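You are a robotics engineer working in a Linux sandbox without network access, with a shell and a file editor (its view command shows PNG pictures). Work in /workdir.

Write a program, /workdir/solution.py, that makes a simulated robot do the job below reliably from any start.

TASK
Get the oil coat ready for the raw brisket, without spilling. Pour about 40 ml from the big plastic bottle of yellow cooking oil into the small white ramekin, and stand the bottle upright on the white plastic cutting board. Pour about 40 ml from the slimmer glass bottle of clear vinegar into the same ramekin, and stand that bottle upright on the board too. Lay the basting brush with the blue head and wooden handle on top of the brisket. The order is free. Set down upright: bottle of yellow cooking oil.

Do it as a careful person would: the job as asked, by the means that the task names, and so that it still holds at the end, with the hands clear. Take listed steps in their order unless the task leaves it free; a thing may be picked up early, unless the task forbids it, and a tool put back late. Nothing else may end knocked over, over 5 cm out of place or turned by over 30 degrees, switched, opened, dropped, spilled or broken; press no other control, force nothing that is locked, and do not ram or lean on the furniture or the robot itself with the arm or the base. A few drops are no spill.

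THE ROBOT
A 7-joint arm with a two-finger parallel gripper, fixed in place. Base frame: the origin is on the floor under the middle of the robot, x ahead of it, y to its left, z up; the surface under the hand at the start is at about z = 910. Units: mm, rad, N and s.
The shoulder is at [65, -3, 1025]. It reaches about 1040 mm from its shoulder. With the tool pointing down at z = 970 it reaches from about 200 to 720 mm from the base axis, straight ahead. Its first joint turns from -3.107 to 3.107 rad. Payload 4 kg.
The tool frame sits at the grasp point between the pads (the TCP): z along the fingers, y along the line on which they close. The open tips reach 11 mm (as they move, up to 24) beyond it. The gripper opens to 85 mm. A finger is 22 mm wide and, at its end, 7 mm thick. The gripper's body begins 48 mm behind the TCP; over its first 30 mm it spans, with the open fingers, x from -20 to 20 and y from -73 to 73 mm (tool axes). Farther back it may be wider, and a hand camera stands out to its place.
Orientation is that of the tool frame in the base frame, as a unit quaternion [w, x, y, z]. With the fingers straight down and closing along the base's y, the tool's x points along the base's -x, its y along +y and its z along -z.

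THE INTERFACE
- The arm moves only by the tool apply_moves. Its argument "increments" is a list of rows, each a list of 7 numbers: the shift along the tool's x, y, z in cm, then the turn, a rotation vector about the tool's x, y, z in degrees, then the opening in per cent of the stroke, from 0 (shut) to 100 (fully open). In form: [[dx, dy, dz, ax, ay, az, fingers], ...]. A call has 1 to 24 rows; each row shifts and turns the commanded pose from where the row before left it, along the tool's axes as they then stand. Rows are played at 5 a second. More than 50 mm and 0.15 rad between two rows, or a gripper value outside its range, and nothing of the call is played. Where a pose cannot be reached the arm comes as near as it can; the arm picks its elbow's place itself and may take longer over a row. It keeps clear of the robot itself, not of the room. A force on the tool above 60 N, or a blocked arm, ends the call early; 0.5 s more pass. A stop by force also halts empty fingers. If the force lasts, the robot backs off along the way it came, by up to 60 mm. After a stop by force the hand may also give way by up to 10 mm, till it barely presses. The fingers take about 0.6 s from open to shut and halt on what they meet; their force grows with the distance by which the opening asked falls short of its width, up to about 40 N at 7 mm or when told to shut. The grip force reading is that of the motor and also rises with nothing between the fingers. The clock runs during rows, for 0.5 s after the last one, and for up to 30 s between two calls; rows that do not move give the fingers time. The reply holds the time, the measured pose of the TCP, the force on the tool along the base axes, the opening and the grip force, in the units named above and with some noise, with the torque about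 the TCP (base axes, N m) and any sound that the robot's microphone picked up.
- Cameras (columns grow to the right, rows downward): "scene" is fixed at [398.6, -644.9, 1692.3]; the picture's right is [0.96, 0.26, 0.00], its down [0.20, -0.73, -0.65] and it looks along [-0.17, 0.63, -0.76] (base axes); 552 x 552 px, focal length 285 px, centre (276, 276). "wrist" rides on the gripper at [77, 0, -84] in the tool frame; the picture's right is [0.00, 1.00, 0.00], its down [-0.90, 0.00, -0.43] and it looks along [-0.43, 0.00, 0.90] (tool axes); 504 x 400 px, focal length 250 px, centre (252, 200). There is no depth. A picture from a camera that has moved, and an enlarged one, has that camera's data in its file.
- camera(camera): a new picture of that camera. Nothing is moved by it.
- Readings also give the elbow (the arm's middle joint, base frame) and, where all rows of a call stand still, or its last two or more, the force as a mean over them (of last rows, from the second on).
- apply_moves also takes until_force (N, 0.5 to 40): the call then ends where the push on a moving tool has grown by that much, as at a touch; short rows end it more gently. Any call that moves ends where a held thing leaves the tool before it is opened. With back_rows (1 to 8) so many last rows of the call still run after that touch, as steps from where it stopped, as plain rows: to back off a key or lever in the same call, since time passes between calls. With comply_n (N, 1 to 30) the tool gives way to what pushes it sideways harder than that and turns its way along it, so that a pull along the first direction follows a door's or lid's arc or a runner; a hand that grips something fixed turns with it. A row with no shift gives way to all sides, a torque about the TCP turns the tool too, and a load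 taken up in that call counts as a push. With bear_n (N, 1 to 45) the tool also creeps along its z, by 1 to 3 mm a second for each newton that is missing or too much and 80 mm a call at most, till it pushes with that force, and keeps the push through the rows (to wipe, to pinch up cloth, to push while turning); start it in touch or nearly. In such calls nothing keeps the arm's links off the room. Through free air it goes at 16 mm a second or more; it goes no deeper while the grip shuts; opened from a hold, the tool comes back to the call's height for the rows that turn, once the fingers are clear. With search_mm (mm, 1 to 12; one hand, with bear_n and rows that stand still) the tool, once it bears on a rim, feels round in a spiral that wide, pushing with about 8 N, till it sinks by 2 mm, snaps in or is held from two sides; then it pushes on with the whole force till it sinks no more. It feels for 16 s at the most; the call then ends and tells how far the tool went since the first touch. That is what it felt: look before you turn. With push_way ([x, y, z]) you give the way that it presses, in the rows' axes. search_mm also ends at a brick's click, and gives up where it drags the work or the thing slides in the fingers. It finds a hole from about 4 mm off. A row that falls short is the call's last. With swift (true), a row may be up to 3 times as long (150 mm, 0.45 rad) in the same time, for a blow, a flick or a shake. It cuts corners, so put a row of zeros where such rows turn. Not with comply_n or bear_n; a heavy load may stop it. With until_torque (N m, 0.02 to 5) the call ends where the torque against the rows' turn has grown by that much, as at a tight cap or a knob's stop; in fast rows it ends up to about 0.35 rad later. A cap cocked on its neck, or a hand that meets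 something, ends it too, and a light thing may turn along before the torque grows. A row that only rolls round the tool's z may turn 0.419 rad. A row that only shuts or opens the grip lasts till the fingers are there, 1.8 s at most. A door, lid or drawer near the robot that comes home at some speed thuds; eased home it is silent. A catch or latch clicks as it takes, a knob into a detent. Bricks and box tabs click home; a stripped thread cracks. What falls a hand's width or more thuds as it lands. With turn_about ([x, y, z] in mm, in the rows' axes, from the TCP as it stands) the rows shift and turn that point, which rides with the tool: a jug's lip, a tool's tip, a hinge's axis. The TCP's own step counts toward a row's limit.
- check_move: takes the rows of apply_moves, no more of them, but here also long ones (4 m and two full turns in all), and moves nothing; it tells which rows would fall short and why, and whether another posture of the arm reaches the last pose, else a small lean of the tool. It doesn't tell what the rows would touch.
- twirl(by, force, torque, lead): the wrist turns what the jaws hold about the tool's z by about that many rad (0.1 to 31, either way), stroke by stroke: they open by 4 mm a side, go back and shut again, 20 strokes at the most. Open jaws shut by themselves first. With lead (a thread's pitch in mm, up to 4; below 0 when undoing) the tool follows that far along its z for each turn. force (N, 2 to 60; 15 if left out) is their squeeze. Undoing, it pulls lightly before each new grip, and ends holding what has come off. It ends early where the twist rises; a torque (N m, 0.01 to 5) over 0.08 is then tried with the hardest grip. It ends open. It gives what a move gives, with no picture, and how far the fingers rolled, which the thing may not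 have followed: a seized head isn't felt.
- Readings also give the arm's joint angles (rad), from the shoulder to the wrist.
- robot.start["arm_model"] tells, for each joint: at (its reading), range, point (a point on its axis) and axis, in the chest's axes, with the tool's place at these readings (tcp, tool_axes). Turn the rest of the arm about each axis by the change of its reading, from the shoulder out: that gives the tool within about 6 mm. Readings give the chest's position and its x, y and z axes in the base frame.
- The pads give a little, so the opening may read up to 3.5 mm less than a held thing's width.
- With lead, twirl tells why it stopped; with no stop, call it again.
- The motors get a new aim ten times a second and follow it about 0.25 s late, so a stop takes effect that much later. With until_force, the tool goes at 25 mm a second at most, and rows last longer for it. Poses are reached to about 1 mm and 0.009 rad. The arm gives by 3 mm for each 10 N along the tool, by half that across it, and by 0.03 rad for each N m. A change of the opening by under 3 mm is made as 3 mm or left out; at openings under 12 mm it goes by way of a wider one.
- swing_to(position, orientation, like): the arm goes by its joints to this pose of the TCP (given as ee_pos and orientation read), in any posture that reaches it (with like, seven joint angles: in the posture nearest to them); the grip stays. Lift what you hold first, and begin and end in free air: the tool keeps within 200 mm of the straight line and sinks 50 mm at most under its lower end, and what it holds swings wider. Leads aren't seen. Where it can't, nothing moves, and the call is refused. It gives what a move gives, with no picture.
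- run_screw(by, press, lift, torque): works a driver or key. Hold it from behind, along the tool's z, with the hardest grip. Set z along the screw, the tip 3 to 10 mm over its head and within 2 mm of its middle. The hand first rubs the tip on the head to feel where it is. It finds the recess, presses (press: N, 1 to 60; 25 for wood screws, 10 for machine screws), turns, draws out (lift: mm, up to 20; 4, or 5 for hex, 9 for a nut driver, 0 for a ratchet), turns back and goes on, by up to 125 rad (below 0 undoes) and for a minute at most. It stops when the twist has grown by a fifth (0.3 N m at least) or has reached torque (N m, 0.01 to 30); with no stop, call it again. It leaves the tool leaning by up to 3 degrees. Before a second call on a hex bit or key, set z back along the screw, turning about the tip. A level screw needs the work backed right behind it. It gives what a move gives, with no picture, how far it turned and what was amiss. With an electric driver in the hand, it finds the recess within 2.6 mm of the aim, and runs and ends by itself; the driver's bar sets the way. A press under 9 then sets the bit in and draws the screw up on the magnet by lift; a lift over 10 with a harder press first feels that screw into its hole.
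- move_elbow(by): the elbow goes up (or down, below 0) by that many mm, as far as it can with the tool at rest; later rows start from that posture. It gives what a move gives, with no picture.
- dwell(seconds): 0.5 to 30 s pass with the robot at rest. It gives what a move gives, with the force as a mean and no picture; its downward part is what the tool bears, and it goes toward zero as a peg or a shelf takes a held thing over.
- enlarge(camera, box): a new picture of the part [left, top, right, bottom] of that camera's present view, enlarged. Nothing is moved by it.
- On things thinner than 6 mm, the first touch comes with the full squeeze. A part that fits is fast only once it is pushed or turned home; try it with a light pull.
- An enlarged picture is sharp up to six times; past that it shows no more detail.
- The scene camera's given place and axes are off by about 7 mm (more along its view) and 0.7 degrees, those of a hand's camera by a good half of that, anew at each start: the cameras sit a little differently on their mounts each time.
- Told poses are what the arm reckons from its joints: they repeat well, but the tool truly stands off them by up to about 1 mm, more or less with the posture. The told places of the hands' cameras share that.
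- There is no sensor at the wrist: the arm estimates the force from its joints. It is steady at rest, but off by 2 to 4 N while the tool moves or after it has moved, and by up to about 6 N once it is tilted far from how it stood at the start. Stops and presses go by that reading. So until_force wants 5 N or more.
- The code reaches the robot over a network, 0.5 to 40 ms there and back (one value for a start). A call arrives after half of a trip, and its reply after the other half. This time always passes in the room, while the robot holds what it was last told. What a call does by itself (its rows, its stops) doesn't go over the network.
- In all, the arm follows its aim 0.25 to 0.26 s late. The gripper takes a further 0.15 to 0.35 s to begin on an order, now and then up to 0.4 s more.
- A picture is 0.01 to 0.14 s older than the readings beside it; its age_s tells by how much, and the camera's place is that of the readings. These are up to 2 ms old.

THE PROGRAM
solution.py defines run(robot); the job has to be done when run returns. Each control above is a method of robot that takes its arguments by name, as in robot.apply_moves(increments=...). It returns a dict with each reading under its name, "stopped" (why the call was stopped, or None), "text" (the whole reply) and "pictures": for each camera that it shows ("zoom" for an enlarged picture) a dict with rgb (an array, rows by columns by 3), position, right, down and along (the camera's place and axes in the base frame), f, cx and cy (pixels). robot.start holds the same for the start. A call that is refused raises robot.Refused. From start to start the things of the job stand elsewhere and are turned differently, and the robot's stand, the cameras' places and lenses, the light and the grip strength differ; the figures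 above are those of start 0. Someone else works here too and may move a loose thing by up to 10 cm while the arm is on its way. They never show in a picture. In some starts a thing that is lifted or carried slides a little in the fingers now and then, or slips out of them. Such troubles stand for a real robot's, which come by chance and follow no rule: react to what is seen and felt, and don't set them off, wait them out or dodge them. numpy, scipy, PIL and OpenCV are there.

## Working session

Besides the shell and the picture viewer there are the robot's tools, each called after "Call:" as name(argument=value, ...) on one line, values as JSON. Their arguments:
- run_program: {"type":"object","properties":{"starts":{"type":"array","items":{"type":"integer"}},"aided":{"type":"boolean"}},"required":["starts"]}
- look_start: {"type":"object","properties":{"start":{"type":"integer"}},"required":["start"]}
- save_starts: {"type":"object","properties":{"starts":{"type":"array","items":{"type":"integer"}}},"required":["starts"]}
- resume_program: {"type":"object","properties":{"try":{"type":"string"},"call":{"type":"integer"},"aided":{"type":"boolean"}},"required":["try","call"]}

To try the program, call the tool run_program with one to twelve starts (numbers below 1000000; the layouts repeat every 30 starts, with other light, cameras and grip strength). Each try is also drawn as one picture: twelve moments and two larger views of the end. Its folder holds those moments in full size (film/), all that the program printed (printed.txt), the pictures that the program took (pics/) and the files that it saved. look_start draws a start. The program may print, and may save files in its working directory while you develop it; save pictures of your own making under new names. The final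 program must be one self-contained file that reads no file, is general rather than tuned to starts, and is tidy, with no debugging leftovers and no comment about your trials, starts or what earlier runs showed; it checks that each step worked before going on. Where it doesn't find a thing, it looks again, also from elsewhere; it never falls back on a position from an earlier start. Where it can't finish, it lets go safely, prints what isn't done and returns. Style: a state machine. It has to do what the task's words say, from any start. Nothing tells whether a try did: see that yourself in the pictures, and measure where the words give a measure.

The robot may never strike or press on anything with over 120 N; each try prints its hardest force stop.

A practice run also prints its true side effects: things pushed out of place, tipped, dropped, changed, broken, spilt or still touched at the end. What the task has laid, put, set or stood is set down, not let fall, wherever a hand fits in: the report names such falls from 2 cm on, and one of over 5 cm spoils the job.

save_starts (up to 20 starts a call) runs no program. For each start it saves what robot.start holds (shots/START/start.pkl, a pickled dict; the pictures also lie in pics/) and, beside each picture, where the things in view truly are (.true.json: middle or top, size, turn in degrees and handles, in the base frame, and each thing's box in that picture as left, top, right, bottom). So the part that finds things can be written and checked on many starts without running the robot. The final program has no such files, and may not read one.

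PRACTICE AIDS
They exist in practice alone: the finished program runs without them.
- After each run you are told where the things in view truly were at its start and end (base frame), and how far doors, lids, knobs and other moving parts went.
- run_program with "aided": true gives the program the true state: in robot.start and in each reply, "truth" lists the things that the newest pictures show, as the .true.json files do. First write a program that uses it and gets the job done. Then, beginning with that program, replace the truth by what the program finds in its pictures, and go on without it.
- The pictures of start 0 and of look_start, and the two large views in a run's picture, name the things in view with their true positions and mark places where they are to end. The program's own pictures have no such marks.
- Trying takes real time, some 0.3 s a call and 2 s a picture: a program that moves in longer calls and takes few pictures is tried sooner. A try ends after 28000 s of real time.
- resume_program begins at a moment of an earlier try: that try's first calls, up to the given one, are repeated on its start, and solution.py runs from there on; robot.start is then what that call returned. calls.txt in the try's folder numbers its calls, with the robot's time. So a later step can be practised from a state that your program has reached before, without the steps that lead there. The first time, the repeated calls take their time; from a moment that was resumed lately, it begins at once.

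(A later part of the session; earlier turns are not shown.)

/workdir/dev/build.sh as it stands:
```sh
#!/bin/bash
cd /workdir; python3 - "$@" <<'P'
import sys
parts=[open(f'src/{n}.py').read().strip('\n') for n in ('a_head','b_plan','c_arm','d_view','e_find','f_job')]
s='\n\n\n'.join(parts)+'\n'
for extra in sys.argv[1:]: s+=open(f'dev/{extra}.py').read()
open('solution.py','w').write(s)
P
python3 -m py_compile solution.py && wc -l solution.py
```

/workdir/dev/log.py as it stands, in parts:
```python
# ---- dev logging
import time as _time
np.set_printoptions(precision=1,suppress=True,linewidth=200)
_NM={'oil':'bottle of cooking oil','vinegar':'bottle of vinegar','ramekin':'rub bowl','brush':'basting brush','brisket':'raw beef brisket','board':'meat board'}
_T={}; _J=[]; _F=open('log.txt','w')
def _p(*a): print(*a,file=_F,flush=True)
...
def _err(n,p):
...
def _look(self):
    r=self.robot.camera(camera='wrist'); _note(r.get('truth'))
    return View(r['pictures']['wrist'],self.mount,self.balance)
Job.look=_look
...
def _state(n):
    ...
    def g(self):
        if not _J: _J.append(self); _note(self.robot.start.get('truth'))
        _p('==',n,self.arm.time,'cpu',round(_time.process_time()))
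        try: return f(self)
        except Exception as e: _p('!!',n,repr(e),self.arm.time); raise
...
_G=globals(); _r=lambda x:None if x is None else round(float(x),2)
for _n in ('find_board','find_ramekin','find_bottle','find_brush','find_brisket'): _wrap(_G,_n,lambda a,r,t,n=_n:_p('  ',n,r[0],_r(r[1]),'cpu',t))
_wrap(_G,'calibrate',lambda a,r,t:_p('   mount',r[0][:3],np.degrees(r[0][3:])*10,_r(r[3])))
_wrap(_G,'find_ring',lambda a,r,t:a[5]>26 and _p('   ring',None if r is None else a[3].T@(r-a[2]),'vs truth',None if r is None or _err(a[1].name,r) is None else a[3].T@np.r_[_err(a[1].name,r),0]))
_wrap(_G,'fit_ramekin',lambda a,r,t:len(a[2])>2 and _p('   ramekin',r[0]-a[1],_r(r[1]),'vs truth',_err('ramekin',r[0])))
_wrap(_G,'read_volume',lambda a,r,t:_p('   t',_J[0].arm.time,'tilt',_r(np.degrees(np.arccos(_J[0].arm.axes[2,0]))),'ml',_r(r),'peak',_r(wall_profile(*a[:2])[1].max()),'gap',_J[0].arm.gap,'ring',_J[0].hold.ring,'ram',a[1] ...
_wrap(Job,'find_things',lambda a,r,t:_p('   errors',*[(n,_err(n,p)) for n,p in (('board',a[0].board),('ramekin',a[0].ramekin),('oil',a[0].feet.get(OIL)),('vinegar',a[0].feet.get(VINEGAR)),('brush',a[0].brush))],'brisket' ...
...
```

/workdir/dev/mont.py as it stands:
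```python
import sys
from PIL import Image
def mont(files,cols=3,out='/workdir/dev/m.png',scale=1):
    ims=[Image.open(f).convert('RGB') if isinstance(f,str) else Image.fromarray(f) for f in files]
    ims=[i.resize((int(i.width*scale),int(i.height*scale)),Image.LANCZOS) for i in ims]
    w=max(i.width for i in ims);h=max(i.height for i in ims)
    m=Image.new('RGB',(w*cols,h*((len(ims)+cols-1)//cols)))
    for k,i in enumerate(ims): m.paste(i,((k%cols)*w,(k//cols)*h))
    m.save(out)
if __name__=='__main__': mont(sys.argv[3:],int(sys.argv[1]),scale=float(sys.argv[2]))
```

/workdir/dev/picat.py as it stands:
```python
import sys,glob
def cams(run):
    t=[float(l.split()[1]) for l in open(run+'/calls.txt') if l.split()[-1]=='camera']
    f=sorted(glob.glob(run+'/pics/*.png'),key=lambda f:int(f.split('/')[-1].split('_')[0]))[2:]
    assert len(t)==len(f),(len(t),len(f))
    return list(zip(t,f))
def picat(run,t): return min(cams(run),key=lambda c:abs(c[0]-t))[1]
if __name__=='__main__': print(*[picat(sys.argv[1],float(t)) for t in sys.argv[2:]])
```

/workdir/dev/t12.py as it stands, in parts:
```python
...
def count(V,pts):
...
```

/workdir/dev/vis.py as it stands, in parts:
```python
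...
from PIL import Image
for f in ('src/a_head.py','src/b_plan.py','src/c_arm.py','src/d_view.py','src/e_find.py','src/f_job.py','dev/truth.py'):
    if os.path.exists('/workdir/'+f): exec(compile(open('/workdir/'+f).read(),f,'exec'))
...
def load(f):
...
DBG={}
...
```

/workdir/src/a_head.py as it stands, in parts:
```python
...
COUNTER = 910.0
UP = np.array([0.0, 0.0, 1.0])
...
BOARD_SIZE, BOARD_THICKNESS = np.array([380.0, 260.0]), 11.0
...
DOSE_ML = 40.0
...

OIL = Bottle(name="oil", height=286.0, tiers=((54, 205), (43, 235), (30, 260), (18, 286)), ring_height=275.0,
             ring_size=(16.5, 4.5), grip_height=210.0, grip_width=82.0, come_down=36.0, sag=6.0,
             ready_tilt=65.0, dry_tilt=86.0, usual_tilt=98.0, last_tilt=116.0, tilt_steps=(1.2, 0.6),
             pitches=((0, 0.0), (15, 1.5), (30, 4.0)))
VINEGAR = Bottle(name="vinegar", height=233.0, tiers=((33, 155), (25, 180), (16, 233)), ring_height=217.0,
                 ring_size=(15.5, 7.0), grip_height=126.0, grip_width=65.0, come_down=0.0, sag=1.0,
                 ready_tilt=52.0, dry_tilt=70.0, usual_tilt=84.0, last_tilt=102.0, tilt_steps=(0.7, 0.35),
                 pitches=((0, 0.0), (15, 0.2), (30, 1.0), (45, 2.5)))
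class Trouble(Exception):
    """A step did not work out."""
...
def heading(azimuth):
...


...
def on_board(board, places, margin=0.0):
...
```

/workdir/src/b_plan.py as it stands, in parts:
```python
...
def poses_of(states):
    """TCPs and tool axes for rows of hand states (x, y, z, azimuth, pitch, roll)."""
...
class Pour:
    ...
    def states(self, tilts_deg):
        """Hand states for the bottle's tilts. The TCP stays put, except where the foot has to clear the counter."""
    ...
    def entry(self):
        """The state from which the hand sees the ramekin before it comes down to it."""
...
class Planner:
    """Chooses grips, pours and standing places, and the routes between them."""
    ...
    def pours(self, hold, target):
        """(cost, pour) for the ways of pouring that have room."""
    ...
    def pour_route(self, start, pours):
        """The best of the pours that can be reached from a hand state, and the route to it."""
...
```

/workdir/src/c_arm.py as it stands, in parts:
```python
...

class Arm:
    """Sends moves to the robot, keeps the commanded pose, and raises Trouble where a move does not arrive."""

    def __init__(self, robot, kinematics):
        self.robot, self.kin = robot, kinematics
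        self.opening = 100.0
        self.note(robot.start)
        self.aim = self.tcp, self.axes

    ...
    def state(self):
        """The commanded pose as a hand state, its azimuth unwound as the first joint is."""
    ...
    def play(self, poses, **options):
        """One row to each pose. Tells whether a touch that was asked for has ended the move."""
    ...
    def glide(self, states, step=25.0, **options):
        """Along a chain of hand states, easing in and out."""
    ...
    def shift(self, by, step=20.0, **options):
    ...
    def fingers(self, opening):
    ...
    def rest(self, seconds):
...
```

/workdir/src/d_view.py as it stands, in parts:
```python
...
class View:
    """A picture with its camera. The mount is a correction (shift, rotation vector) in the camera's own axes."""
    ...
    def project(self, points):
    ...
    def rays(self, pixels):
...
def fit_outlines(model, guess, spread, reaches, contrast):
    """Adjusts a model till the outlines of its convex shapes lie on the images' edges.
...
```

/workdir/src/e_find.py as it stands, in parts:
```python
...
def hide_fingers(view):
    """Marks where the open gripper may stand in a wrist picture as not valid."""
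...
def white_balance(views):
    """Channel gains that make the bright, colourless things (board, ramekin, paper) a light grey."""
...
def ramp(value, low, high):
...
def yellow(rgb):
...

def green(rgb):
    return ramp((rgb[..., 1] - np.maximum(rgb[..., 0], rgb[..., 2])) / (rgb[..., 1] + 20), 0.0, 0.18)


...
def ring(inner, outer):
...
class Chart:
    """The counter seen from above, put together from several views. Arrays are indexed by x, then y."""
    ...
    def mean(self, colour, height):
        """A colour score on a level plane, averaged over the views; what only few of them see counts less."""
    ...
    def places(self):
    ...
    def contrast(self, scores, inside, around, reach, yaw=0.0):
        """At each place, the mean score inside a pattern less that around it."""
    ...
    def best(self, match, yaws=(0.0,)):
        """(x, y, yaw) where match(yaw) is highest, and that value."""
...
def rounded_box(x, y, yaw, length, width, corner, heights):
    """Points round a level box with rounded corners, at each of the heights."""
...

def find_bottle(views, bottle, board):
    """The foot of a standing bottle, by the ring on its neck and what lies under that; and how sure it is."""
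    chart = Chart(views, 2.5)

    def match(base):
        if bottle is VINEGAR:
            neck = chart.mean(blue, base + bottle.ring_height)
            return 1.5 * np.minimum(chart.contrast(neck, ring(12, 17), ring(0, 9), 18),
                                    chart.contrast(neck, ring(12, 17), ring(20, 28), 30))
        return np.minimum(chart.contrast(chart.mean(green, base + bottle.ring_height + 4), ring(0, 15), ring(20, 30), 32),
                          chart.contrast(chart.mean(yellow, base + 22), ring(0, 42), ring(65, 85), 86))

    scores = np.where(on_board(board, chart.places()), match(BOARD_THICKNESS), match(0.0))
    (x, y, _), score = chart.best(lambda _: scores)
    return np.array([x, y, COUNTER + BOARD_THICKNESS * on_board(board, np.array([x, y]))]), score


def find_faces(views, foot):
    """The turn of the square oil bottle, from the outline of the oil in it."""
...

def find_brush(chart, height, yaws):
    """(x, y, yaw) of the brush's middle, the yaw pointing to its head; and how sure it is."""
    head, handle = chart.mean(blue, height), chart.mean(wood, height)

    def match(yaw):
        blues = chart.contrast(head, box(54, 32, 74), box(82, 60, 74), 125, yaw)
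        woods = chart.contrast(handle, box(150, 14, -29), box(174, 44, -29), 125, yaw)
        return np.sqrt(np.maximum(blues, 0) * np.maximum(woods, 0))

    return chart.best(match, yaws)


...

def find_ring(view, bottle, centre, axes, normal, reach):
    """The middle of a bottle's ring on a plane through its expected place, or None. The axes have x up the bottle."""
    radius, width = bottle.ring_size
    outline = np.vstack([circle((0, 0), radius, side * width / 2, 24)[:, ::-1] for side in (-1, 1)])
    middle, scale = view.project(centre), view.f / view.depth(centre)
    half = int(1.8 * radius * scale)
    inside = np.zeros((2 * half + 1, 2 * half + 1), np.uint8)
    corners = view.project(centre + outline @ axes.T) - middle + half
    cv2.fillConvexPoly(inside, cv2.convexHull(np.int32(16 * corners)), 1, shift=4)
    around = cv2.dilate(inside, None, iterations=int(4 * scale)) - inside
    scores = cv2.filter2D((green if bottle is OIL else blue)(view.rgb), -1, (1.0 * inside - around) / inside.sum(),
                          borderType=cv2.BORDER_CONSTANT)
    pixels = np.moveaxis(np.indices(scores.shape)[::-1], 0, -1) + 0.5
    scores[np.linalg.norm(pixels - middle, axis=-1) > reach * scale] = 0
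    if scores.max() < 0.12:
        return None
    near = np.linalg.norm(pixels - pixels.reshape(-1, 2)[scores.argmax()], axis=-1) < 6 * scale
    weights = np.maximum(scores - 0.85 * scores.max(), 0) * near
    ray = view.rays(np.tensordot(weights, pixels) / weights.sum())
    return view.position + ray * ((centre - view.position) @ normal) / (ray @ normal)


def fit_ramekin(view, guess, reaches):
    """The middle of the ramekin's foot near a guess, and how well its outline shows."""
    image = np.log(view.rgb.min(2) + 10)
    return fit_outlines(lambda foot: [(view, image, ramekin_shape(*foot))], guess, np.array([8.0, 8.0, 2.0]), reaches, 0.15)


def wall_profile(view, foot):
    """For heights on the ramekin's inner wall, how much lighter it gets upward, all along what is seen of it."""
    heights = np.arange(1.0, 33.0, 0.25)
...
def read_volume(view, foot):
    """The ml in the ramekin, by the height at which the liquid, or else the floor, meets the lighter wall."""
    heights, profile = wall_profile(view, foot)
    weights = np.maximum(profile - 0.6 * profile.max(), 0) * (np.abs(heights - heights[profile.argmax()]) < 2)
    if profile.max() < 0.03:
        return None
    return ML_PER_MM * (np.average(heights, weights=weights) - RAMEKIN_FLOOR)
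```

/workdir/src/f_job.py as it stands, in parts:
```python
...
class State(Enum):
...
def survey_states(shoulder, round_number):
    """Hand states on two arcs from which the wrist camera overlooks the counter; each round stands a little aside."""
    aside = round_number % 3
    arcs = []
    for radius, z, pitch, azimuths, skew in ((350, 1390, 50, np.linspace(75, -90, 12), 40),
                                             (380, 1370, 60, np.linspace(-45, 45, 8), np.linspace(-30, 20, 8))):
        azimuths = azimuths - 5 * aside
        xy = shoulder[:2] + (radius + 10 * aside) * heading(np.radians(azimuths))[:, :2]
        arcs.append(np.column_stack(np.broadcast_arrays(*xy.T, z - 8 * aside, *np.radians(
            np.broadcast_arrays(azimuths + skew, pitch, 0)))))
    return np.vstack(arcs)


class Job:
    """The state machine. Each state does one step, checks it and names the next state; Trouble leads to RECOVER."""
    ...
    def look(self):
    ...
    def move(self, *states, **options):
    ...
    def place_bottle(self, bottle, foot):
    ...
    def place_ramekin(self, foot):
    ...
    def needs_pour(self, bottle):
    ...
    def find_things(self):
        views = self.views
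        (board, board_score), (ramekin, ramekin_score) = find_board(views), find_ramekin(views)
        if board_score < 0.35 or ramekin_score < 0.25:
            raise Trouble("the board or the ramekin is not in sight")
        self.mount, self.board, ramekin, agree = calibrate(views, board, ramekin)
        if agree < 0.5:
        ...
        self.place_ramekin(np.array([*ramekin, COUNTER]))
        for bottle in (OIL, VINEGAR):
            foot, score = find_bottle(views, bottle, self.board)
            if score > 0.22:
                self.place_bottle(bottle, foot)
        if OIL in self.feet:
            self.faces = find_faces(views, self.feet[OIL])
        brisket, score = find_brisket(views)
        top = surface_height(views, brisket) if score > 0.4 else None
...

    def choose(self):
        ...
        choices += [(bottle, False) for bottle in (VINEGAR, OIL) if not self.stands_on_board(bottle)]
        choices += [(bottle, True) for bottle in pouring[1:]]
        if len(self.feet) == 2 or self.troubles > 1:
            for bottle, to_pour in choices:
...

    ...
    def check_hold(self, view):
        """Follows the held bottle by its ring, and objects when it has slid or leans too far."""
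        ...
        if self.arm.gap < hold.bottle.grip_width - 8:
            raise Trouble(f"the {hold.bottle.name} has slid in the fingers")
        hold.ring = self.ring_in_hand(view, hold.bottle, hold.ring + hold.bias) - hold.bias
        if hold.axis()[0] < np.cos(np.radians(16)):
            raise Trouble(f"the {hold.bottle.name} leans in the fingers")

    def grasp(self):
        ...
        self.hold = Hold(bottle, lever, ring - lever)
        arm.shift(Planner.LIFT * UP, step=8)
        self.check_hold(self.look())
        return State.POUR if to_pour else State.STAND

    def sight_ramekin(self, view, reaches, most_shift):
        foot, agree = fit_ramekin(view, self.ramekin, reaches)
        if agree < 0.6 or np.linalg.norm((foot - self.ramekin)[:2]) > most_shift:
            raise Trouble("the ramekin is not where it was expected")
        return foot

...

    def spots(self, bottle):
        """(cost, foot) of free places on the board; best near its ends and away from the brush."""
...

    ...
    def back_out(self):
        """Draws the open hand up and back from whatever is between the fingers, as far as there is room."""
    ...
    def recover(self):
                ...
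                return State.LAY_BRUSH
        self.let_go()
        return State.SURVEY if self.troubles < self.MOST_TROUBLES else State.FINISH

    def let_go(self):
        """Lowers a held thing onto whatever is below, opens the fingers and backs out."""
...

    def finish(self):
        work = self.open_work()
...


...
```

```bash
cd /workdir && python3 - <<'E'
import re
def sub(f,a,b,n=1):
    s=open(f).read(); assert s.count(a)>=1,(f,a); open(f,'w').write(s.replace(a,b) if n==0 else s.replace(a,b,n))
e='src/e_find.py'
sub(e,'''def green(rgb):
    return ramp((rgb[..., 1] - np.maximum(rgb[..., 0], rgb[..., 2])) / (rgb[..., 1] + 20), 0.0, 0.18)
''','''def dark_green(rgb):
    red, green, blue = np.moveaxis(rgb + 8, -1, 0)
    return ramp(green / red, 1.0, 1.25) * ramp(blue / green, 1.15, 0.98) * ramp(green, 170, 120)
''')
s=open(e).read()
a=s.index('def find_bottle'); b=s.index('def find_brush')
s=s[:a]+'''def best_foot(chart, board, match):
    """The foot on the counter or the board where match(height of the foot) is highest, and that value."""
    scores = np.where(on_board(board, chart.places()), match(BOARD_THICKNESS), match(0.0))
    (x, y, _), score = chart.best(lambda _: scores)
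    return np.array([x, y, COUNTER + BOARD_THICKNESS * on_board(board, np.array([x, y]))]), score


def find_vinegar(views, board):
    """The foot of the standing vinegar bottle, by the blue ring on its neck; and how sure it is."""
    chart = Chart(views, 2.5)

    def match(base):
        neck = chart.mean(blue, base + VINEGAR.ring_height)
        return np.minimum(chart.contrast(neck, ring(12, 17), ring(0, 9), 18),
                          chart.contrast(neck, ring(12, 17), ring(20, 28), 30))

    return best_foot(chart, board, match)


def find_oil(views, board):
    """The foot of the standing oil bottle, by the green ring over the yellow oil; and how sure it is."""
    chart = Chart(views, 2.5)

    def match(base):
        neck = chart.contrast(chart.mean(dark_green, base + OIL.ring_height), ring(0, 15), ring(20, 30), 32)
        return np.minimum(neck, chart.contrast(chart.mean(yellow, base + 22), ring(0, 42), ring(65, 85), 86))

    return best_foot(chart, board, match)


def fit_oil(views, foot):
    """The foot and the turn of the square oil bottle, from the outline of the oil in it."""
    images = [yellow(view.rgb) for view in views]

    def model(params):
        x, y, yaw, width, depth = params
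        points = rounded_box(x, y, yaw, width, width, 20.0, (foot[2] + 4, foot[2] + depth))
        return [(view, image, points) for view, image in zip(views, images)]

    fits = [fit_outlines(model, [*foot[:2], yaw, 90.0, 40.0], np.array([4, 4, 0.5, 4, 15]), (14, 7, 4), 0.1)
            for yaw in np.radians([0, 30, 60])]
    x, y, yaw = max(fits, key=lambda fit: fit[1])[0][:3]
    return np.array([x, y, foot[2]]), yaw


'''+s[b:]
a=s.index('def find_ring'); b=s.index('def fit_ramekin')
s=s[:a]+'''def find_ring(view, bottle, centre, axes, normal, reach):
    """The middle of a bottle's ring on a plane through its expected place, or None. The axes have x up the bottle.

    Only the ring's near side is matched, as its top may mirror the light.
    """
    radius, width = bottle.ring_size
    middle, scale = view.project(centre), view.f / view.depth(centre)
    half = int(1.8 * radius * scale)
    _, across, along = (view.position - centre) @ axes
    angles = np.arctan2(across, along) + np.linspace(-1.4, 2 * np.pi - 1.4, 36, endpoint=False)
    lower, upper = (np.int32(16 * (view.project(centre + (radius * heading(angles)[:, ::-1] + [x, 0, 0]) @ axes.T)
                                   - middle + half)) for x in (-width / 2, width / 2))
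    band, whole = np.zeros((2, 2 * half + 1, 2 * half + 1), np.uint8)
    cv2.fillPoly(band, [np.vstack([lower[:17], upper[16::-1]])], 1, shift=4)
    cv2.fillConvexPoly(whole, cv2.convexHull(np.vstack([lower, upper])), 1, shift=4)
    around = cv2.dilate(whole, None, iterations=int(3 * scale)) - whole
    scores = cv2.filter2D((dark_green if bottle is OIL else blue)(view.rgb), -1,
                          band / band.sum() - 1.5 * around / around.sum(), borderType=cv2.BORDER_CONSTANT)
    pixels = np.moveaxis(np.indices(scores.shape)[::-1], 0, -1) + 0.5
    scores[np.linalg.norm(pixels - middle, axis=-1) > reach * scale] = 0
    DBG['ring'] = scores.max(), np.where(np.linalg.norm(pixels - pixels.reshape(-1, 2)[scores.argmax()], axis=-1) > 14 * scale, scores, 0).max()
    if scores.max() < 0.15:
        return None
    near = np.linalg.norm(pixels - pixels.reshape(-1, 2)[scores.argmax()], axis=-1) < 6 * scale
    weights = np.maximum(scores - 0.85 * scores.max(), 0) * near
    ray = view.rays(np.tensordot(weights, pixels) / weights.sum())
    return view.position + ray * ((centre - view.position) @ normal) / (ray @ normal)


'''+s[b:]
open(e,'w').write(s)
E
cat > dev/t14.py <<'E'
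exec(open('/workdir/dev/vis.py').read())
from picat import cams
S=pickle.load(open('dev/surveys.pkl','rb'))
def tool(p):
    r,d,a=(np.array(p[k]) for k in('right','down','along')); A=np.column_stack([-.902*d-.432*a,r,-.432*d+.902*a]); return p['position']-A@[77,0,-84],A
for run in ('runs/018_start3','runs/018_start13'):
    C=cams(run); bal=white_balance([hide_fingers(View(load(f))) for t,f in C[:20]])
    L=open(run+'/log.txt').read().split('\n'); marks=[]; b=None
    for l in L:
        if l.startswith('   grip '): b=l.split()[1]
        if l.startswith('== '): marks.append((l.split()[1],float(l.split()[2]),b))
    for (n,t0,b),(_,t1,_) in zip(marks,marks[1:]):
        if n in('grasp','pour','stand'):
            B=OIL if b=='oil' else VINEGAR; sv=[s for s in S if s['run']==run and s['t']<t0][-1]; nx=[s for s in S if s['run']==run and s['t']>t0][0]; out=[]
            for k,(t,f) in enumerate([c for c in C if t0+.2<c[0]<=t1+.15]):
                v=View(load(f),S[0 if '3'==run[14:] else 12]['mount'],bal); tcp,A=tool(v.picture)
                if n=='grasp' and k<4 or n=='stand' and k==1:
                    c=(sv if n=='grasp' else nx)[b]+B.ring_height*UP; above=k==0 or n=='stand'
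                    r=find_ring(hide_fingers(v) if above else v,B,c,A,UP if above else A[:,2],30.)
                else:
                    c=tcp+A@[B.ring_height-B.grip_height,0,0]; r=find_ring(v,B,c,A,A[:,2],25.)
                out.append('%s %.2f/%.2f'%(None if r is None else (A.T@(r-c)).round(1),*DBG['ring']))
            print(n,b,*out)
E
python3 dev/t14.py
```

```text
grasp oil [ 0.   0.6 -2. ] 0.82/0.43 [-1.9  1.8  0. ] 0.71/0.22 [-1.6  0.8 -0. ] 0.80/0.17 [-1.8  1.1 -0. ] 0.74/0.27 [-0.3  0.7 -0. ] 0.67/0.27
pour oil [-1.7 -5.2 -0. ] 0.56/0.29
stand oil [-1.8 -4.6  0. ] 0.53/0.24 [-0.   1.5 -2. ] 0.76/0.40
grasp oil [-0.   1.7 -1.9] 0.81/0.36 [-1.3  1.7 -0. ] 0.63/0.19 [-1.3  1.5 -0. ] 0.73/0.16 [-1.4  2.2  0. ] 0.62/0.26 [-0.1  1.4  0. ] 0.58/0.24
pour oil [-0.5  0.1 -0. ] 0.38/0.15
stand oil [-0.8  2.6 -0. ] 0.57/0.22 [-0.   1.6 -1.5] 0.82/0.35
grasp oil [-0.   1.9 -1.5] 0.78/0.29 [-1.3  1.4  0. ] 0.60/0.17 [-1.3  2.  -0. ] 0.73/0.16 [-1.   2.1 -0. ] 0.59/0.27 [0.4 0.7 0. ] 0.54/0.24
pour oil [-1.7  4.2  0. ] 0.38/0.15
stand oil [-3.7  7.3 -0. ] 0.38/0.19 [ 0.   1.3 -2.4] 0.54/0.08
grasp oil [-0.   1.5 -1.6] 0.61/0.14
grasp oil [ 0.   1.2 -1.7] 0.64/0.11
grasp vinegar [0.  1.6 0.5] 0.63/0.09 [-0.4  2.1  0. ] 0.44/0.20 [-0.6  2.1  0. ] 0.48/0.21 [-0.2  4.8  0. ] 0.50/0.21 [-0.4  1.8  0. ] 0.48/0.20
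stand vinegar [-0.5  2.  -0. ] 0.31/0.11 [-0.   1.1  0. ] 0.36/0.08
grasp vinegar None 0.04/0.01 None 0.00/0.00 None 0.00/0.00 None 0.00/0.00 [-1.   1.9  0. ] 0.31/0.11
pour vinegar [-0.8  1.2 -0. ] 0.54/0.23
stand vinegar [-1.2  1.7  0. ] 0.31/0.11 [ 0.   2.1 -0.1] 0.41/0.09
grasp vinegar [0.  2.1 0. ] 0.40/0.10 [-0.7  2.   0. ] 0.25/0.09 [-0.6  1.8 -0. ] 0.29/0.11 [-0.8  3.  -0. ] 0.32/0.12 [-1.4  1.1  0. ] 0.31/0.10
pour vinegar [-0.9  0.5  0. ] 0.54/0.23
stand vinegar [-1.3  1.1 -0. ] 0.31/0.10 [0.  2.4 0. ] 0.40/0.12
grasp vinegar [-0.   2.7  0.1] 0.36/0.10 [-0.5  2.2  0. ] 0.25/0.09 [-0.9  1.9 -0. ] 0.28/0.11 [-0.6  3.  -0. ] 0.32/0.12 [-1.1  1.3  0. ] 0.29/0.10
pour vinegar [-0.9  0.7 -0. ] 0.53/0.22
stand vinegar [-1.2  1.3  0. ] 0.30/0.10 [-0.   1.9 -0.1] 0.38/0.10
grasp vinegar [-0.   2.   0.2] 0.39/0.10 [-0.6  1.8  0. ] 0.25/0.09 [-0.7  1.3 -0. ] 0.28/0.10 [-0.6  2.3 -0. ] 0.32/0.12 [-1.5  1.1  0. ] 0.29/0.10
pour vinegar [-1.3  0.5 -0. ] 0.52/0.21
stand vinegar [-1.5  1.1  0. ] 0.29/0.10 [-0.   2.9 -1. ] 0.40/0.10
grasp oil [ 0.  -0.6 -0.9] 0.84/0.38 [-2.4 -0.4  0. ] 0.71/0.20 [-2.  -0.8 -0. ] 0.78/0.18 [-2.1 -0.7 -0. ] 0.69/0.27 [-0.9 -0.4  0. ] 0.61/0.27
pour oil [-3.9 -1.8 -0. ] 0.45/0.22
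stand oil [-4.1 -2.   0. ] 0.50/0.26 [-0.  -0.8 -2.6] 0.77/0.35
grasp oil [ 0.  -1.1 -2.4] 0.76/0.28 [-2.3 -0.3  0. ] 0.55/0.18 [-2.2 -0.4  0. ] 0.66/0.16 [-2.3  0.6  0. ] 0.57/0.25 [-1.3 -0.4  0. ] 0.51/0.22
pour oil [-0.2 -1.6  0. ] 0.24/0.11
stand oil [-5.5  1.8 -0. ] 0.47/0.19 [-0.  -0.4 -2.2] 0.79/0.34
grasp oil [ 0.   0.3 -2.7] 0.78/0.31
grasp oil [ 0.   0.5 -2.7] 0.76/0.35 [-2.7  0.4  0. ] 0.55/0.18 [-2.6  0.8  0. ] 0.67/0.14 [-2.5  1.7 -0. ] 0.53/0.24 [-0.8 -0.4 -0. ] 0.48/0.22
pour oil [-5.2  1.3  0. ] 0.24/0.11
stand oil [-9.9  4.3  0. ] 0.30/0.16 [ 0.  -0.2 -2.1] 0.53/0.09
grasp oil [ 0.   0.3 -1.9] 0.63/0.15 [-3.2  0.6  0. ] 0.31/0.14
grasp vinegar [ 0.  -0.8 -1. ] 0.55/0.10 [-2.9  0.  -0. ] 0.44/0.20 [-2.9  0.  -0. ] 0.46/0.18 [-2.9  1.1  0. ] 0.45/0.19 [-3.  -1.2 -0. ] 0.38/0.18
stand vinegar [-2.9 -0.3  0. ] 0.31/0.14 [-0.   0.2 -3.3] 0.74/0.10Traceback (most recent call last):
  File "/workdir/dev/t14.py", line 19, in <module>
    r=find_ring(hide_fingers(v) if above else v,B,c,A,UP if above else A[:,2],30.)
  File "src/e_find.py", line 313, in find_ring
    band, whole = np.zeros((2, 2 * half + 1, 2 * half + 1), np.uint8)
                  ~~~~~~~~^^^^^^^^^^^^^^^^^^^^^^^^^^^^^^^^^^^^^^^^^^^
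ValueError: negative dimensions are not allowed
```

```bash
cd /workdir && cat > dev/ed.py <<'E'
def sub(f,a,b):
    s=open(f).read(); assert s.count(a)==1,(f,s.count(a),a); open(f,'w').write(s.replace(a,b))
def block(f,a,b,new):
    s=open(f).read(); assert s.count(a)==1,(f,a); i=s.index(a); j=s.index(b,i+1) if b else len(s); open(f,'w').write(s[:i]+new+s[j:])
A,B,C,D,E,F=(f'/workdir/src/{n}.py' for n in ('a_head','b_plan','c_arm','d_view','e_find','f_job'))
E
python3 - <<'X'
import sys; sys.path.insert(0,'dev')
from ed import *
s=open(E).read(); s='\n'.join(l for l in s.split('\n') if 'DBG[' not in l); open(E,'w').write(s)
sub(A,'ring_height=275.0','ring_height=274.0')
sub(A,'dry_tilt=86.0','dry_tilt=88.0'); sub(A,'dry_tilt=70.0','dry_tilt=73.0')
sub(C,'''class Arm:''','''class Slid(Trouble):
    """The held bottle sits badly in the fingers."""


class Arm:''')
sub(F,'(350, 1390, 50,','(350, 1390, 41,')
sub(F,'''        for bottle in (OIL, VINEGAR):
            foot, score = find_bottle(views, bottle, self.board)
            if score > 0.22:
                self.place_bottle(bottle, foot)
        if OIL in self.feet:
            self.faces = find_faces(views, self.feet[OIL])
''','''        foot, score = find_vinegar(views, self.board)
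        if score > 0.15:
            self.place_bottle(VINEGAR, foot)
        foot, score = find_oil(views, self.board)
        if score > 0.22:
            foot, self.faces = fit_oil(views, foot)
            self.place_bottle(OIL, foot)
''')
sub(F,'''        choices += [(bottle, True) for bottle in pouring[1:]]
''','')
sub(F,'''            raise Trouble(f"the {hold.bottle.name} has slid in the fingers")''','''            raise Slid(f"the {hold.bottle.name} has slid in the fingers")''')
sub(F,'''            raise Trouble(f"the {hold.bottle.name} leans in the fingers")''','''            raise Slid(f"the {hold.bottle.name} leans in the fingers")''')
sub(F,'''        arm.shift(Planner.LIFT * UP, step=8)
        self.check_hold(self.look())
''','''        arm.shift(Planner.LIFT * UP, step=8)
        try:
            self.check_hold(self.look())
            if self.hold.ring[0] < lever[0] - 8:
                raise Slid(f"the {bottle.name} did not come up with the hand")
        except Trouble:
            self.put_down()
            raise
''')
block(F,'    def sight_ramekin','    def spots','''    def aim(self, pour, view, reaches, most_shift):
        """Finds the ramekin's foot, as this view has it, close to where it was."""
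        foot, agree = fit_ramekin(view, self.ramekin, reaches)
        if agree < 0.5 or np.linalg.norm((foot - self.ramekin)[:2]) > most_shift:
            raise Trouble("the ramekin is not where it was expected")
        return foot

    def pour(self):
        """Brings the bottle over the ramekin, aims by the wrist camera, pours the dose and tips the bottle back."""
        bottle = self.hold.bottle
        pour, route = self.planner.pour_route(self.arm.state(), self.planner.pours(self.hold, self.ramekin))
        if pour is None:
            raise Trouble(f"no room to pour the {bottle.name}")
        self.arm.glide(route)
        try:
            self.check_hold(self.look())
            if self.move(pour.states(np.linspace(bottle.ready_tilt, bottle.dry_tilt, 5)), step=8, until_force=14):
                raise Trouble("something is in the way at the ramekin")
            view = self.look()
            self.check_hold(view)
            pour.target = np.array([*self.aim(pour, view, (14, 7, 3, 2), 18)[:2], COUNTER])
            self.place_ramekin(pour.target)
            self.dose(pour)
        except Lost:
            raise
        except Trouble:
            self.tip_back(pour)
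            raise
        self.tip_back(pour)
        return State.STAND

    def tip_back(self, pour):
        tilt = np.degrees(np.arccos(self.arm.aim[1][2, 0]))
        self.move(pour.states(np.linspace(tilt, pour.hold.bottle.ready_tilt, 5)), pour.entry(), step=20)

    def dose(self, pour):
        """Tips on in small steps while watching the level rise, stops short of the dose, and tops up if need be."""
        arm, bottle = self.arm, pour.hold.bottle

        def gauge():
            view = self.look()
            volume = read_volume(view, self.aim(pour, view, (4, 2), 8))
            if volume is None and sum(self.poured.values()) > 10:
                raise Trouble("the level in the ramekin cannot be read")
            self.check_hold(view)
            return volume or 0.0

        def tip(tilt):
            arm.play(zip(*poses_of(pour.states(tilt))))

        tilt = bottle.dry_tilt
        tip(tilt)
        before = gauge() - self.poured[bottle] if any(self.poured.values()) else 0.0
        while self.needs_pour(bottle):
            record = [(arm.time, self.poured[bottle])]
            while True:
                tip(tilt)
                poured = self.poured[bottle] = gauge() - before
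                record.append((arm.time, poured))
                since, earlier = record[-min(3, len(record))]
                flow = max(0.0, (poured - earlier) / (arm.time - since))
                if poured + 1.3 * flow >= DOSE_ML - 1:
                    break
                if flow < 1.5 + (DOSE_ML - poured) / 12:
                    tilt += bottle.tilt_steps[int(poured - record[0][1] > 2.5)]
                if tilt > bottle.last_tilt:
                    raise Trouble(f"no more {bottle.name} comes")
            tip(tilt - 7)
            arm.rest(2.5)
            self.poured[bottle] = gauge() - before
            tilt -= 1
        print(f"poured {self.poured[bottle]:.0f} ml of {bottle.name}")

''')
block(F,'    def let_go','    def finish','''    def put_down(self):
        """Lowers a held thing onto whatever is below and opens the fingers."""
        if self.hold is not None:
            self.move(self.arm.state() * [1, 1, 1, 1, 0, 0])
        if self.hold is not None or self.brush_held is not None:
            while self.arm.tcp[2] > COUNTER + 25 and not self.arm.shift(-60 * UP, step=3, until_force=5):
                pass
        self.hold = self.brush_held = None
        self.arm.fingers(100)

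''')
sub(F,'''        self.let_go()
''','''        self.put_down()
        self.back_out()
''')
sub(E,'if profile.max() < 0.03:','if profile.max() < 0.15:')
L='/workdir/dev/log.py'
sub(L,"'find_bottle',","'find_oil','find_vinegar',")
sub(L,"lambda a,r,t:len(a[2])>2 and _p('   ramekin',r[0]-a[1],_r(r[1]),'vs truth',_err('ramekin',r[0]))","lambda a,r,t:(_K.update(agree=_r(r[1])),len(a[2])>2 and _p('   ramekin',r[0]-a[1],_r(r[1]),'vs truth',_err('ramekin',r[0])))")
sub(L,"_T={};","_T={}; _K={}; Job.MOST_TROUBLES=3;")
sub(L,"'Fz',_J[0].arm.force[2]","_K['agree']")
sub(L,"    return View(r['pictures']['wrist'],self.mount,self.balance)","    _D.append(dict(t=self.arm.time,tcp=self.arm.tcp,axes=self.arm.axes,mount=self.mount,balance=self.balance,state=_K.get('state'),bottle=self.hold and self.hold.bottle.name,ramekin=self.ramekin,truth={n:(t['c'],t.get('yaw'),t.get('tilt')) for n,t in _T.items() if n in _NM.values()})); _pickle.dump(_D,open('looks.pkl','wb'))\n    return View(r['pictures']['wrist'],self.mount,self.balance)")
sub(L,"import time as _time","import time as _time, pickle as _pickle\n_D=[]")
sub(L,"        _p('==',n,","        _K['state']=n; _p('==',n,")
X
dev/build.sh log
```

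```text
1548 solution.py
```

Call:
run_program(starts=[3,25], aided=true)

```text
start 3: the program ran to its end; ended at 392 s after 240 calls; force stops 0; side effects: vinegar broken; spilled 335 ml or g; vinegar was dropped, not set down; something was spilt; picture: runs/019_start3/film.png
truly, at the start (base frame, mm): bottle of cooking oil middle [576.0, 161.0, 1053.0], turned 60.0 degrees; rub bowl middle [461.0, 22.0, 933.0], turned 118.0 degrees; meat board top [500.0, 490.0, 921.0], turned 90.0 degrees; bottle of vinegar middle [490.0, 263.0, 1026.0], turned 90.0 degrees; basting brush middle [650.0, 300.0, 916.0], turned 90.0 degrees; raw beef brisket middle [635.0, -221.0, 932.0]; plastic board middle [500.0, 490.0, 915.0], turned 90.0 degrees
truly, at the end (base frame, mm): bottle of cooking oil middle [469.0, 564.0, 1064.0], turned 112.0 degrees; rub bowl middle [461.0, 22.0, 933.0], turned 119.0 degrees; meat board top [500.0, 490.0, 921.0], turned 90.0 degrees; bottle of vinegar middle [-6049.0, 5746.0, -59884.0], turned 70.0 degrees; basting brush middle [650.0, 300.0, 916.0], turned 90.0 degrees; raw beef brisket middle [635.0, -221.0, 932.0]; green oil cap middle [567.0, 32.0, 916.0], turned 90.0 degrees; salt canister middle [650.0, -40.0, 989.0], turned 90.0 degrees; salt dial middle [649.0, -42.0, 1066.0], turned to 0.0 degrees (shut -90.0, open 120.0); grey baking sheet middle [617.0, -228.0, 919.0], turned 89.0 degrees; used paper towel middle [711.0, 63.0, 923.0], its own corners [[666.0, 149.0, 911.0], [654.0, 71.0, 938.0], [764.0, 61.0, 936.0], [781.0, 102.0, 910.0]], 61% lying open; utensil drawer middle [642.0, -60.0, 758.0], slid to 0.0 (shut 0.0, open 385.0)
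truly, parts that move: salt dial turns from -90 (shut) to 120 (open) degrees: 0 at the start, 0 to 0 on the way, 0 at the end; kitchen scale tare button slides from 0 (shut) to 2 (open) mm: -0 at the start, -0 to -0 on the way, -0 at the end; dial turns from 0 (shut) to 355 (open) degrees: 0 at the start, 0 to 0 on the way, 0 at the end; head of the pepper mill turns from 0 (shut) to 3600 (open) degrees: -0 at the start, -0 to -0 on the way, -0 at the end; utensil drawer slides from 0 (shut) to 385 (open) mm: 0 at the start, 0 to 0 on the way, 0 at the end
poured 58 ml of oil
STAND: the oil does not stand where it was expected
POUR: the ramekin is not where it was expected
POUR: the ramekin is not where it was expected
Not done: pour the vinegar; lay the brush on the brisket

start 25: the program ran to its end; ended at 88 s after 86 calls; force stops 0; side effects: none; picture: runs/019_start25/film.png
truly, at the start (base frame, mm): bottle of cooking oil middle [576.0, 261.0, 1053.0], turned 60.0 degrees; rub bowl middle [459.0, 97.0, 933.0], turned 178.0 degrees; meat board top [500.0, 590.0, 921.0], turned 90.0 degrees; bottle of vinegar middle [447.0, 329.0, 1026.0], turned 85.0 degrees; basting brush middle [650.0, 400.0, 916.0], turned 90.0 degrees; raw beef brisket middle [635.0, -121.0, 932.0]; salt dial middle [649.0, 58.0, 1066.0], turned to 0.0 degrees (shut -90.0, open 120.0); green oil cap middle [567.0, 132.0, 916.0], turned 90.0 degrees; salt canister middle [650.0, 60.0, 989.0], turned 90.0 degrees
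truly, at the end (base frame, mm): bottle of cooking oil middle [576.0, 261.0, 1053.0], turned 60.0 degrees; rub bowl middle [459.0, 97.0, 933.0], turned 178.0 degrees; meat board top [500.0, 590.0, 921.0], turned 90.0 degrees; bottle of vinegar middle [447.0, 329.0, 1026.0], turned 85.0 degrees; basting brush middle [650.0, 400.0, 916.0], turned 90.0 degrees; raw beef brisket middle [635.0, -121.0, 932.0]
truly, parts that move: salt dial turns from -90 (shut) to 120 (open) degrees: 0 at the start, 0 to 0 on the way, 0 at the end
SURVEY: a pose was out of reach
SURVEY: a pose was out of reach
SURVEY: a pose was out of reach
Not done: pour the oil; pour the vinegar; stand the oil on the board; stand the vinegar on the board; lay the brush on the brisket
```

```bash
cd /workdir; cat runs/019_start25/log.txt | cut -c1-200; cat runs/019_start25/calls.txt | tail -5;  grep -v "find_" runs/019_start3/log.txt | cut -c1-200
```

```text
== survey 0.0 cpu 1
   swing [0.59, -0.12, 0.0, 1.19, -0.87, 1.79, 1.09] off 0.01 t 7.0
!! survey Trouble('a pose was out of reach') 27.5
== recover 27.5 cpu 2
   fingers 100 gap 85.2 tcp [  72.2 -346.4 1388.5] t 28.6
== survey 31.6 cpu 2
   swing [0.53, -0.11, 0.0, 1.21, -0.85, 1.75, 1.1] off 0.08 t 35.7
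!! survey Trouble('a pose was out of reach') 56.2
== recover 56.2 cpu 2
   fingers 100 gap 85.2 tcp [  36.  -357.5 1382.5] t 57.3
== survey 59.8 cpu 2
   swing [0.47, -0.1, 0.0, 1.23, -0.84, 1.71, 1.11] off 0.05 t 63.4
!! survey Trouble('a pose was out of reach') 84.1
== recover 84.1 cpu 2
   fingers 100 gap 85.2 tcp [  -4.6 -364.2 1374.3] t 85.2
82 83.3 s camera
83 84.1 s apply_moves
84 85.2 s apply_moves
85 86.5 s apply_moves
86 87.9 s apply_moves
== survey 0.0 cpu 1
   swing [0.59, -0.12, 0.0, 1.19, -0.87, 1.79, 1.09] off 0.01 t 5.4
   mount [-1.8 -1.1 -5. ] [0.2 0.2 1.7] 0.86
   errors ('board', array([ 0.2, -1.3])) ('ramekin', array([-0.6, -1.7])) ('oil', array([-3.5, -2.5])) ('vinegar', array([ 0., -3.])) ('brush', array([-3., -3.])) brisket (array([ 634.6, -226.7,    2.
== choose 40.7 cpu 14
   pour az [65.  0.] 1 112.0 gap [31.3] legs 2 cpu 0.2
   grip oil 65.0 pour cpu 1.0
== grasp 40.7 cpu 31
   swing [-0.55, 0.32, 0.0, 1.9, 1.61, -1.63, -0.93] off 0.03 t 80.9
   ring [0.  2.5 4.1] vs truth [0.  0.6 0.3]
   ring [-1.2  1.  -0. ] vs truth [0.  1.5 0.3]
   ring [-0.6 -0.9  0. ] vs truth [0.  0.6 0.3]
   touch [ 577.2  161.  1120.7] [-1.5  2.6 -3.2]
   fingers 0 gap 83.2 tcp [ 577.1  160.5 1120.7] t 91.4
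   hold ring [63.3  0.  -0. ] bias [-0.4  0.3 -0. ] gap 83.2 mid [-67.7  -0.    0. ] true (array([-67.6,  -1.1,  -0.6]), 0)
== pour 92.8 cpu 32
   pour az [65.  0.] 1 112.0 gap [31.5] legs 2 cpu 0.1
   hold ring [60.9 -5.5 -0. ] bias [-0.4  0.3 -0. ] gap 81.9 mid [-69.5   6.3   0. ] true (array([-71.3,   2.1,  -1.9]), 61)
   ramekin [ 0.7 -1.4  1.7] 1.0 vs truth [ 0.1 -3.1]
   t 104.4 tilt 87.98 ml None peak 0.06 gap 81.9 ring [61.4 -5.6 -0. ] ram [-0.1 -0.   1.7] 1.0
   t 105.2 tilt 89.33 ml None peak 0.05 gap 81.9 ring [61.  -5.6  0. ] ram [ 0.1 -0.3  1.7] 1.0
   t 106.1 tilt 90.3 ml None peak 0.06 gap 81.9 ring [61.4 -5.5  0. ] ram [-0.2 -1.1  2. ] 1.0
   t 106.9 tilt 91.71 ml None peak 0.06 gap 81.9 ring [61.2 -5.8 -0. ] ram [-0.3 -1.1  1.8] 1.0
   t 107.7 tilt 92.94 ml None peak 0.05 gap 81.9 ring [60.9 -5.6 -0. ] ram [-0.3 -1.2  1.7] 1.0
   t 108.5 tilt 94.1 ml None peak 0.05 gap 81.9 ring [61.1 -5.4 -0. ] ram [-0.2 -1.1  1.6] 1.0
   t 109.3 tilt 95.27 ml None peak 0.06 gap 81.9 ring [61.2 -5.4  0. ] ram [-0.2 -1.5  1.9] 1.0
   t 110.1 tilt 96.2 ml None peak 0.06 gap 81.9 ring [61.2 -5.7  0. ] ram [-0.1 -1.6  1.7] 1.0
   t 111.0 tilt 97.48 ml None peak 0.05 gap 81.9 ring [61.3 -5.5  0. ] ram [-0.1 -1.4  1.7] 1.0
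   t 111.7 tilt 98.56 ml None peak 0.06 gap 81.9 ring [61.2 -5.6  0. ] ram [-0.1 -1.8  1.6] 1.0
   t 112.5 tilt 99.78 ml -20.75 peak 0.37 gap 81.9 ring [61.4 -5.3  0. ] ram [-0.2 -1.6  1.5] 1.0
   t 113.4 tilt 101.38 ml 30.8 peak 0.79 gap 81.9 ring [61.3 -5.6  0. ] ram [-0.4 -2.1  1.5] 0.95
   t 117.2 tilt 94.37 ml 58.32 peak 0.49 gap 81.9 ring [61.2 -5.2  0. ] ram [-0.2 -1.2  1.6] 1.0
== stand 120.1 cpu 34
   stand [500.5 594.7 921. ] 65.0 legs 2 cpu 0.2
   hold ring [61.8 -6.   0. ] bias [-0.4  0.3 -0. ] gap 81.9 mid [-68.6   6.6  -0. ] true (array([-69.3,   1.7,  -3.1]), 4)
   touch [ 498.1  593.8 1135.5] [-0.5  2.3 -2.7]
   fingers 100 gap 85.3 tcp [ 497.8  593.8 1135.9] t 133.8
   TRUTH bottle of cooking oil [ 499.  590. 1093.] -> [ 469.  564. 1064.] tilt 0 at 137.7
   ring [  0.  -16.2 -25.3] vs truth [ 0.  -0.6 15.8]
!! stand Trouble('the oil does not stand where it was expected') 137.7
== recover 137.7 cpu 34
   fingers 100 gap 85.3 tcp [ 461.2  508.8 1246.5] t 138.9
== survey 144.2 cpu 34
   swing [0.53, -0.11, 0.0, 1.21, -0.85, 1.75, 1.1] off 0.07 t 151.9
   mount [-1.7 -1.3 -5.5] [0.2 0.3 1.9] 0.86
   errors ('board', array([ 0.5, -1. ])) ('ramekin', array([-0.3, -1.7])) ('oil', array([1.9, 1.8])) ('vinegar', array([ 0., -3.])) ('brush', array([ 0., -3.])) brisket (array([ 635. , -227.2,    2.8]
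== choose 187.1 cpu 44
   pour az [-45.   0.] 1 100.0 gap [27.3] legs 1 cpu 0.0
   grip vinegar -30.0 pour cpu 0.8
== grasp 187.1 cpu 59
   swing [1.4, 0.56, 0.0, 1.69, -1.8, -1.84, 0.86] off 0.02 t 222.5
   ring [ 0.  -1.2 -0.6] vs truth [0.  1.4 0.9]
   ring [-0.1  0.8  0. ] vs truth [0.  2.2 0.9]
   ring [-0.3 -0.   0. ] vs truth [0.  2.2 0.9]
   fingers 0 gap 65.5 tcp [ 489.8  260.9 1036.3] t 230.1
   hold ring [90.6 -0.1 -0. ] bias [ 0.   2.7 -0. ] gap 65.5 mid [-9.9  0.   0. ] true (array([-9.4, -0.7, -0.2]), 0)
== pour 231.5 cpu 59
   pour az [-45.   0.] 1 100.0 gap [27.3] legs 1 cpu 0.0
   hold ring [91.3 -0.5  0. ] bias [ 0.   2.7 -0. ] gap 65.5 mid [-9.2  0.  -0. ] true (array([-10.1,   0.1,  -0.3]), 52)
   ramekin [-1.7 -0.4  0.6] 0.0 vs truth [-2.  -2.1]
!! pour Trouble('the ramekin is not where it was expected') 242.6
== recover 242.6 cpu 60
== stand 242.6 cpu 60
   stand [433.2 362.2 921. ] -20.0 legs 1 cpu 0.2
   hold ring [90.   0.1 -0. ] bias [ 0.   2.7 -0. ] gap 65.5 mid [-10.5  -0.    0. ] true (array([-10.1,  -0.7,   0.2]), 1)
   touch [ 433.5  361.9 1047.6] [-0.3  0.6 -6.8]
   fingers 100 gap 85.3 tcp [ 433.4  361.9 1047.5] t 253.0
   TRUTH bottle of vinegar [ 433.  362. 1067.] -> [ 434.  364. 1037.] tilt 0 at 257.3
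   ring [0.  1.3 1. ] vs truth [0.  3.3 0.9]
== survey 257.3 cpu 61
   swing [0.59, 0.34, -0.01, 0.41, -1.91, -1.25, 0.94] off 0.02 t 261.1
   swing [0.47, -0.1, 0.0, 1.23, -0.84, 1.71, 1.11] off 0.03 t 270.3
   mount [-1.6 -1.9 -6.2] [ 0.3 -0.1  1.1] 0.89
   errors ('board', array([ 1.5, -0.9])) ('ramekin', array([ 0., -2.])) ('oil', array([2.8, 3.4])) ('vinegar', array([ 1. , -1.5])) ('brush', array([ 0., -3.])) brisket (array([ 635.1, -228.2,    2.8]
== choose 306.2 cpu 71
   pour az [70.  0.] 1 100.0 gap [27.3] legs 1 cpu 0.0
   grip vinegar 100.0 pour cpu 0.7
== grasp 306.2 cpu 86
   swing [-0.08, 0.5, 0.0, 1.75, 1.73, -1.77, -0.87] off 0.02 t 341.4
   ring [ 0.  -0.9  1.7] vs truth [ 0.  -0.2  0.1]
   ring [0.6 1.  0. ] vs truth [0.  0.9 0.1]
   ring [0. 0. 0.] vs truth [0.  0.9 0.1]
   fingers 0 gap 65.5 tcp [ 434.6  364.2 1046.8] t 349.4
   hold ring [90.8  0.2  0. ] bias [ 0.9  0.4 -0. ] gap 65.5 mid [-9.7 -0.  -0. ] true (array([-9.9, -0.5, -0.1]), 0)
== pour 350.8 cpu 86
   pour az [70.  0.] 1 100.0 gap [27.3] legs 1 cpu 0.1
   hold ring [90.1  0.2  0. ] bias [ 0.9  0.4 -0. ] gap 65.5 mid [-10.4  -0.   -0. ] true (array([-10.2,  -1.3,  -0.5]), 52)
   ramekin [ 0.3 -2.6  2.8] 1.0 vs truth [ 0.3 -4.6]
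   t 361.5 tilt 72.95 ml 57.62 peak 0.5 gap 65.5 ring [90.6  0.7  0. ] ram [ 0.1 -0.5  2.6] 1.0
   t 362.3 tilt 72.95 ml 57.7 peak 0.5 gap 65.5 ring [90.8  0.6  0. ] ram [ 0.1 -0.6  2.6] 1.0
   t 363.1 tilt 73.68 ml 57.66 peak 0.51 gap 65.5 ring [90.6  0.6 -0. ] ram [ 0.1 -0.5  2.3] 1.0
   t 364.0 tilt 74.42 ml 57.36 peak 0.51 gap 65.5 ring [90.6  1.1  0. ] ram [ 0.2 -0.2  2.2] 1.0
   t 364.8 tilt 74.86 ml 57.91 peak 0.51 gap 65.5 ring [90.6  0.8 -0. ] ram [ 0.1 -0.5  2.3] 1.0
!! pour Trouble('the ramekin is not where it was expected') 368.0
== recover 368.0 cpu 88
   fingers 100 gap 85.3 tcp [352.   57.5 882.9] t 386.6
```

```bash
cd /workdir && python3 dev/mont.py 4 0.8 $(python3 dev/picat.py runs/019_start3 111.0 111.7 112.5 113.4 117.2 126 137.7 240 361.5 364.8 365.7 357); python3 dev/picat.py runs/019_start3 240 364.8 365.7; awk '$2>119 && $2<139' runs/019_start3/calls.txt; awk '$2>362' runs/019_start3/calls.txt
```

```text
runs/019_start3/pics/177_wrist.png runs/019_start3/pics/258_wrist.png runs/019_start3/pics/260_wrist.png
86 120.1 s apply_moves
87 124.2 s apply_moves
88 128.2 s apply_moves
89 128.2 s camera
90 128.9 s apply_moves
91 130.4 s apply_moves
92 132.7 s apply_moves
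93 133.8 s apply_moves
94 137.7 s apply_moves
95 137.7 s camera
96 138.9 s apply_moves
222 362.3 s apply_moves
223 362.3 s camera
224 363.1 s apply_moves
225 363.2 s camera
226 364.0 s apply_moves
227 364.0 s camera
228 364.8 s apply_moves
229 364.8 s camera
230 365.6 s apply_moves
231 365.7 s camera
232 368.0 s apply_moves
233 370.9 s apply_moves
234 375.6 s apply_moves
235 380.4 s apply_moves
236 385.1 s apply_moves
237 386.6 s apply_moves
238 387.9 s apply_moves
239 390.0 s apply_moves
240 391.9 s apply_moves
```

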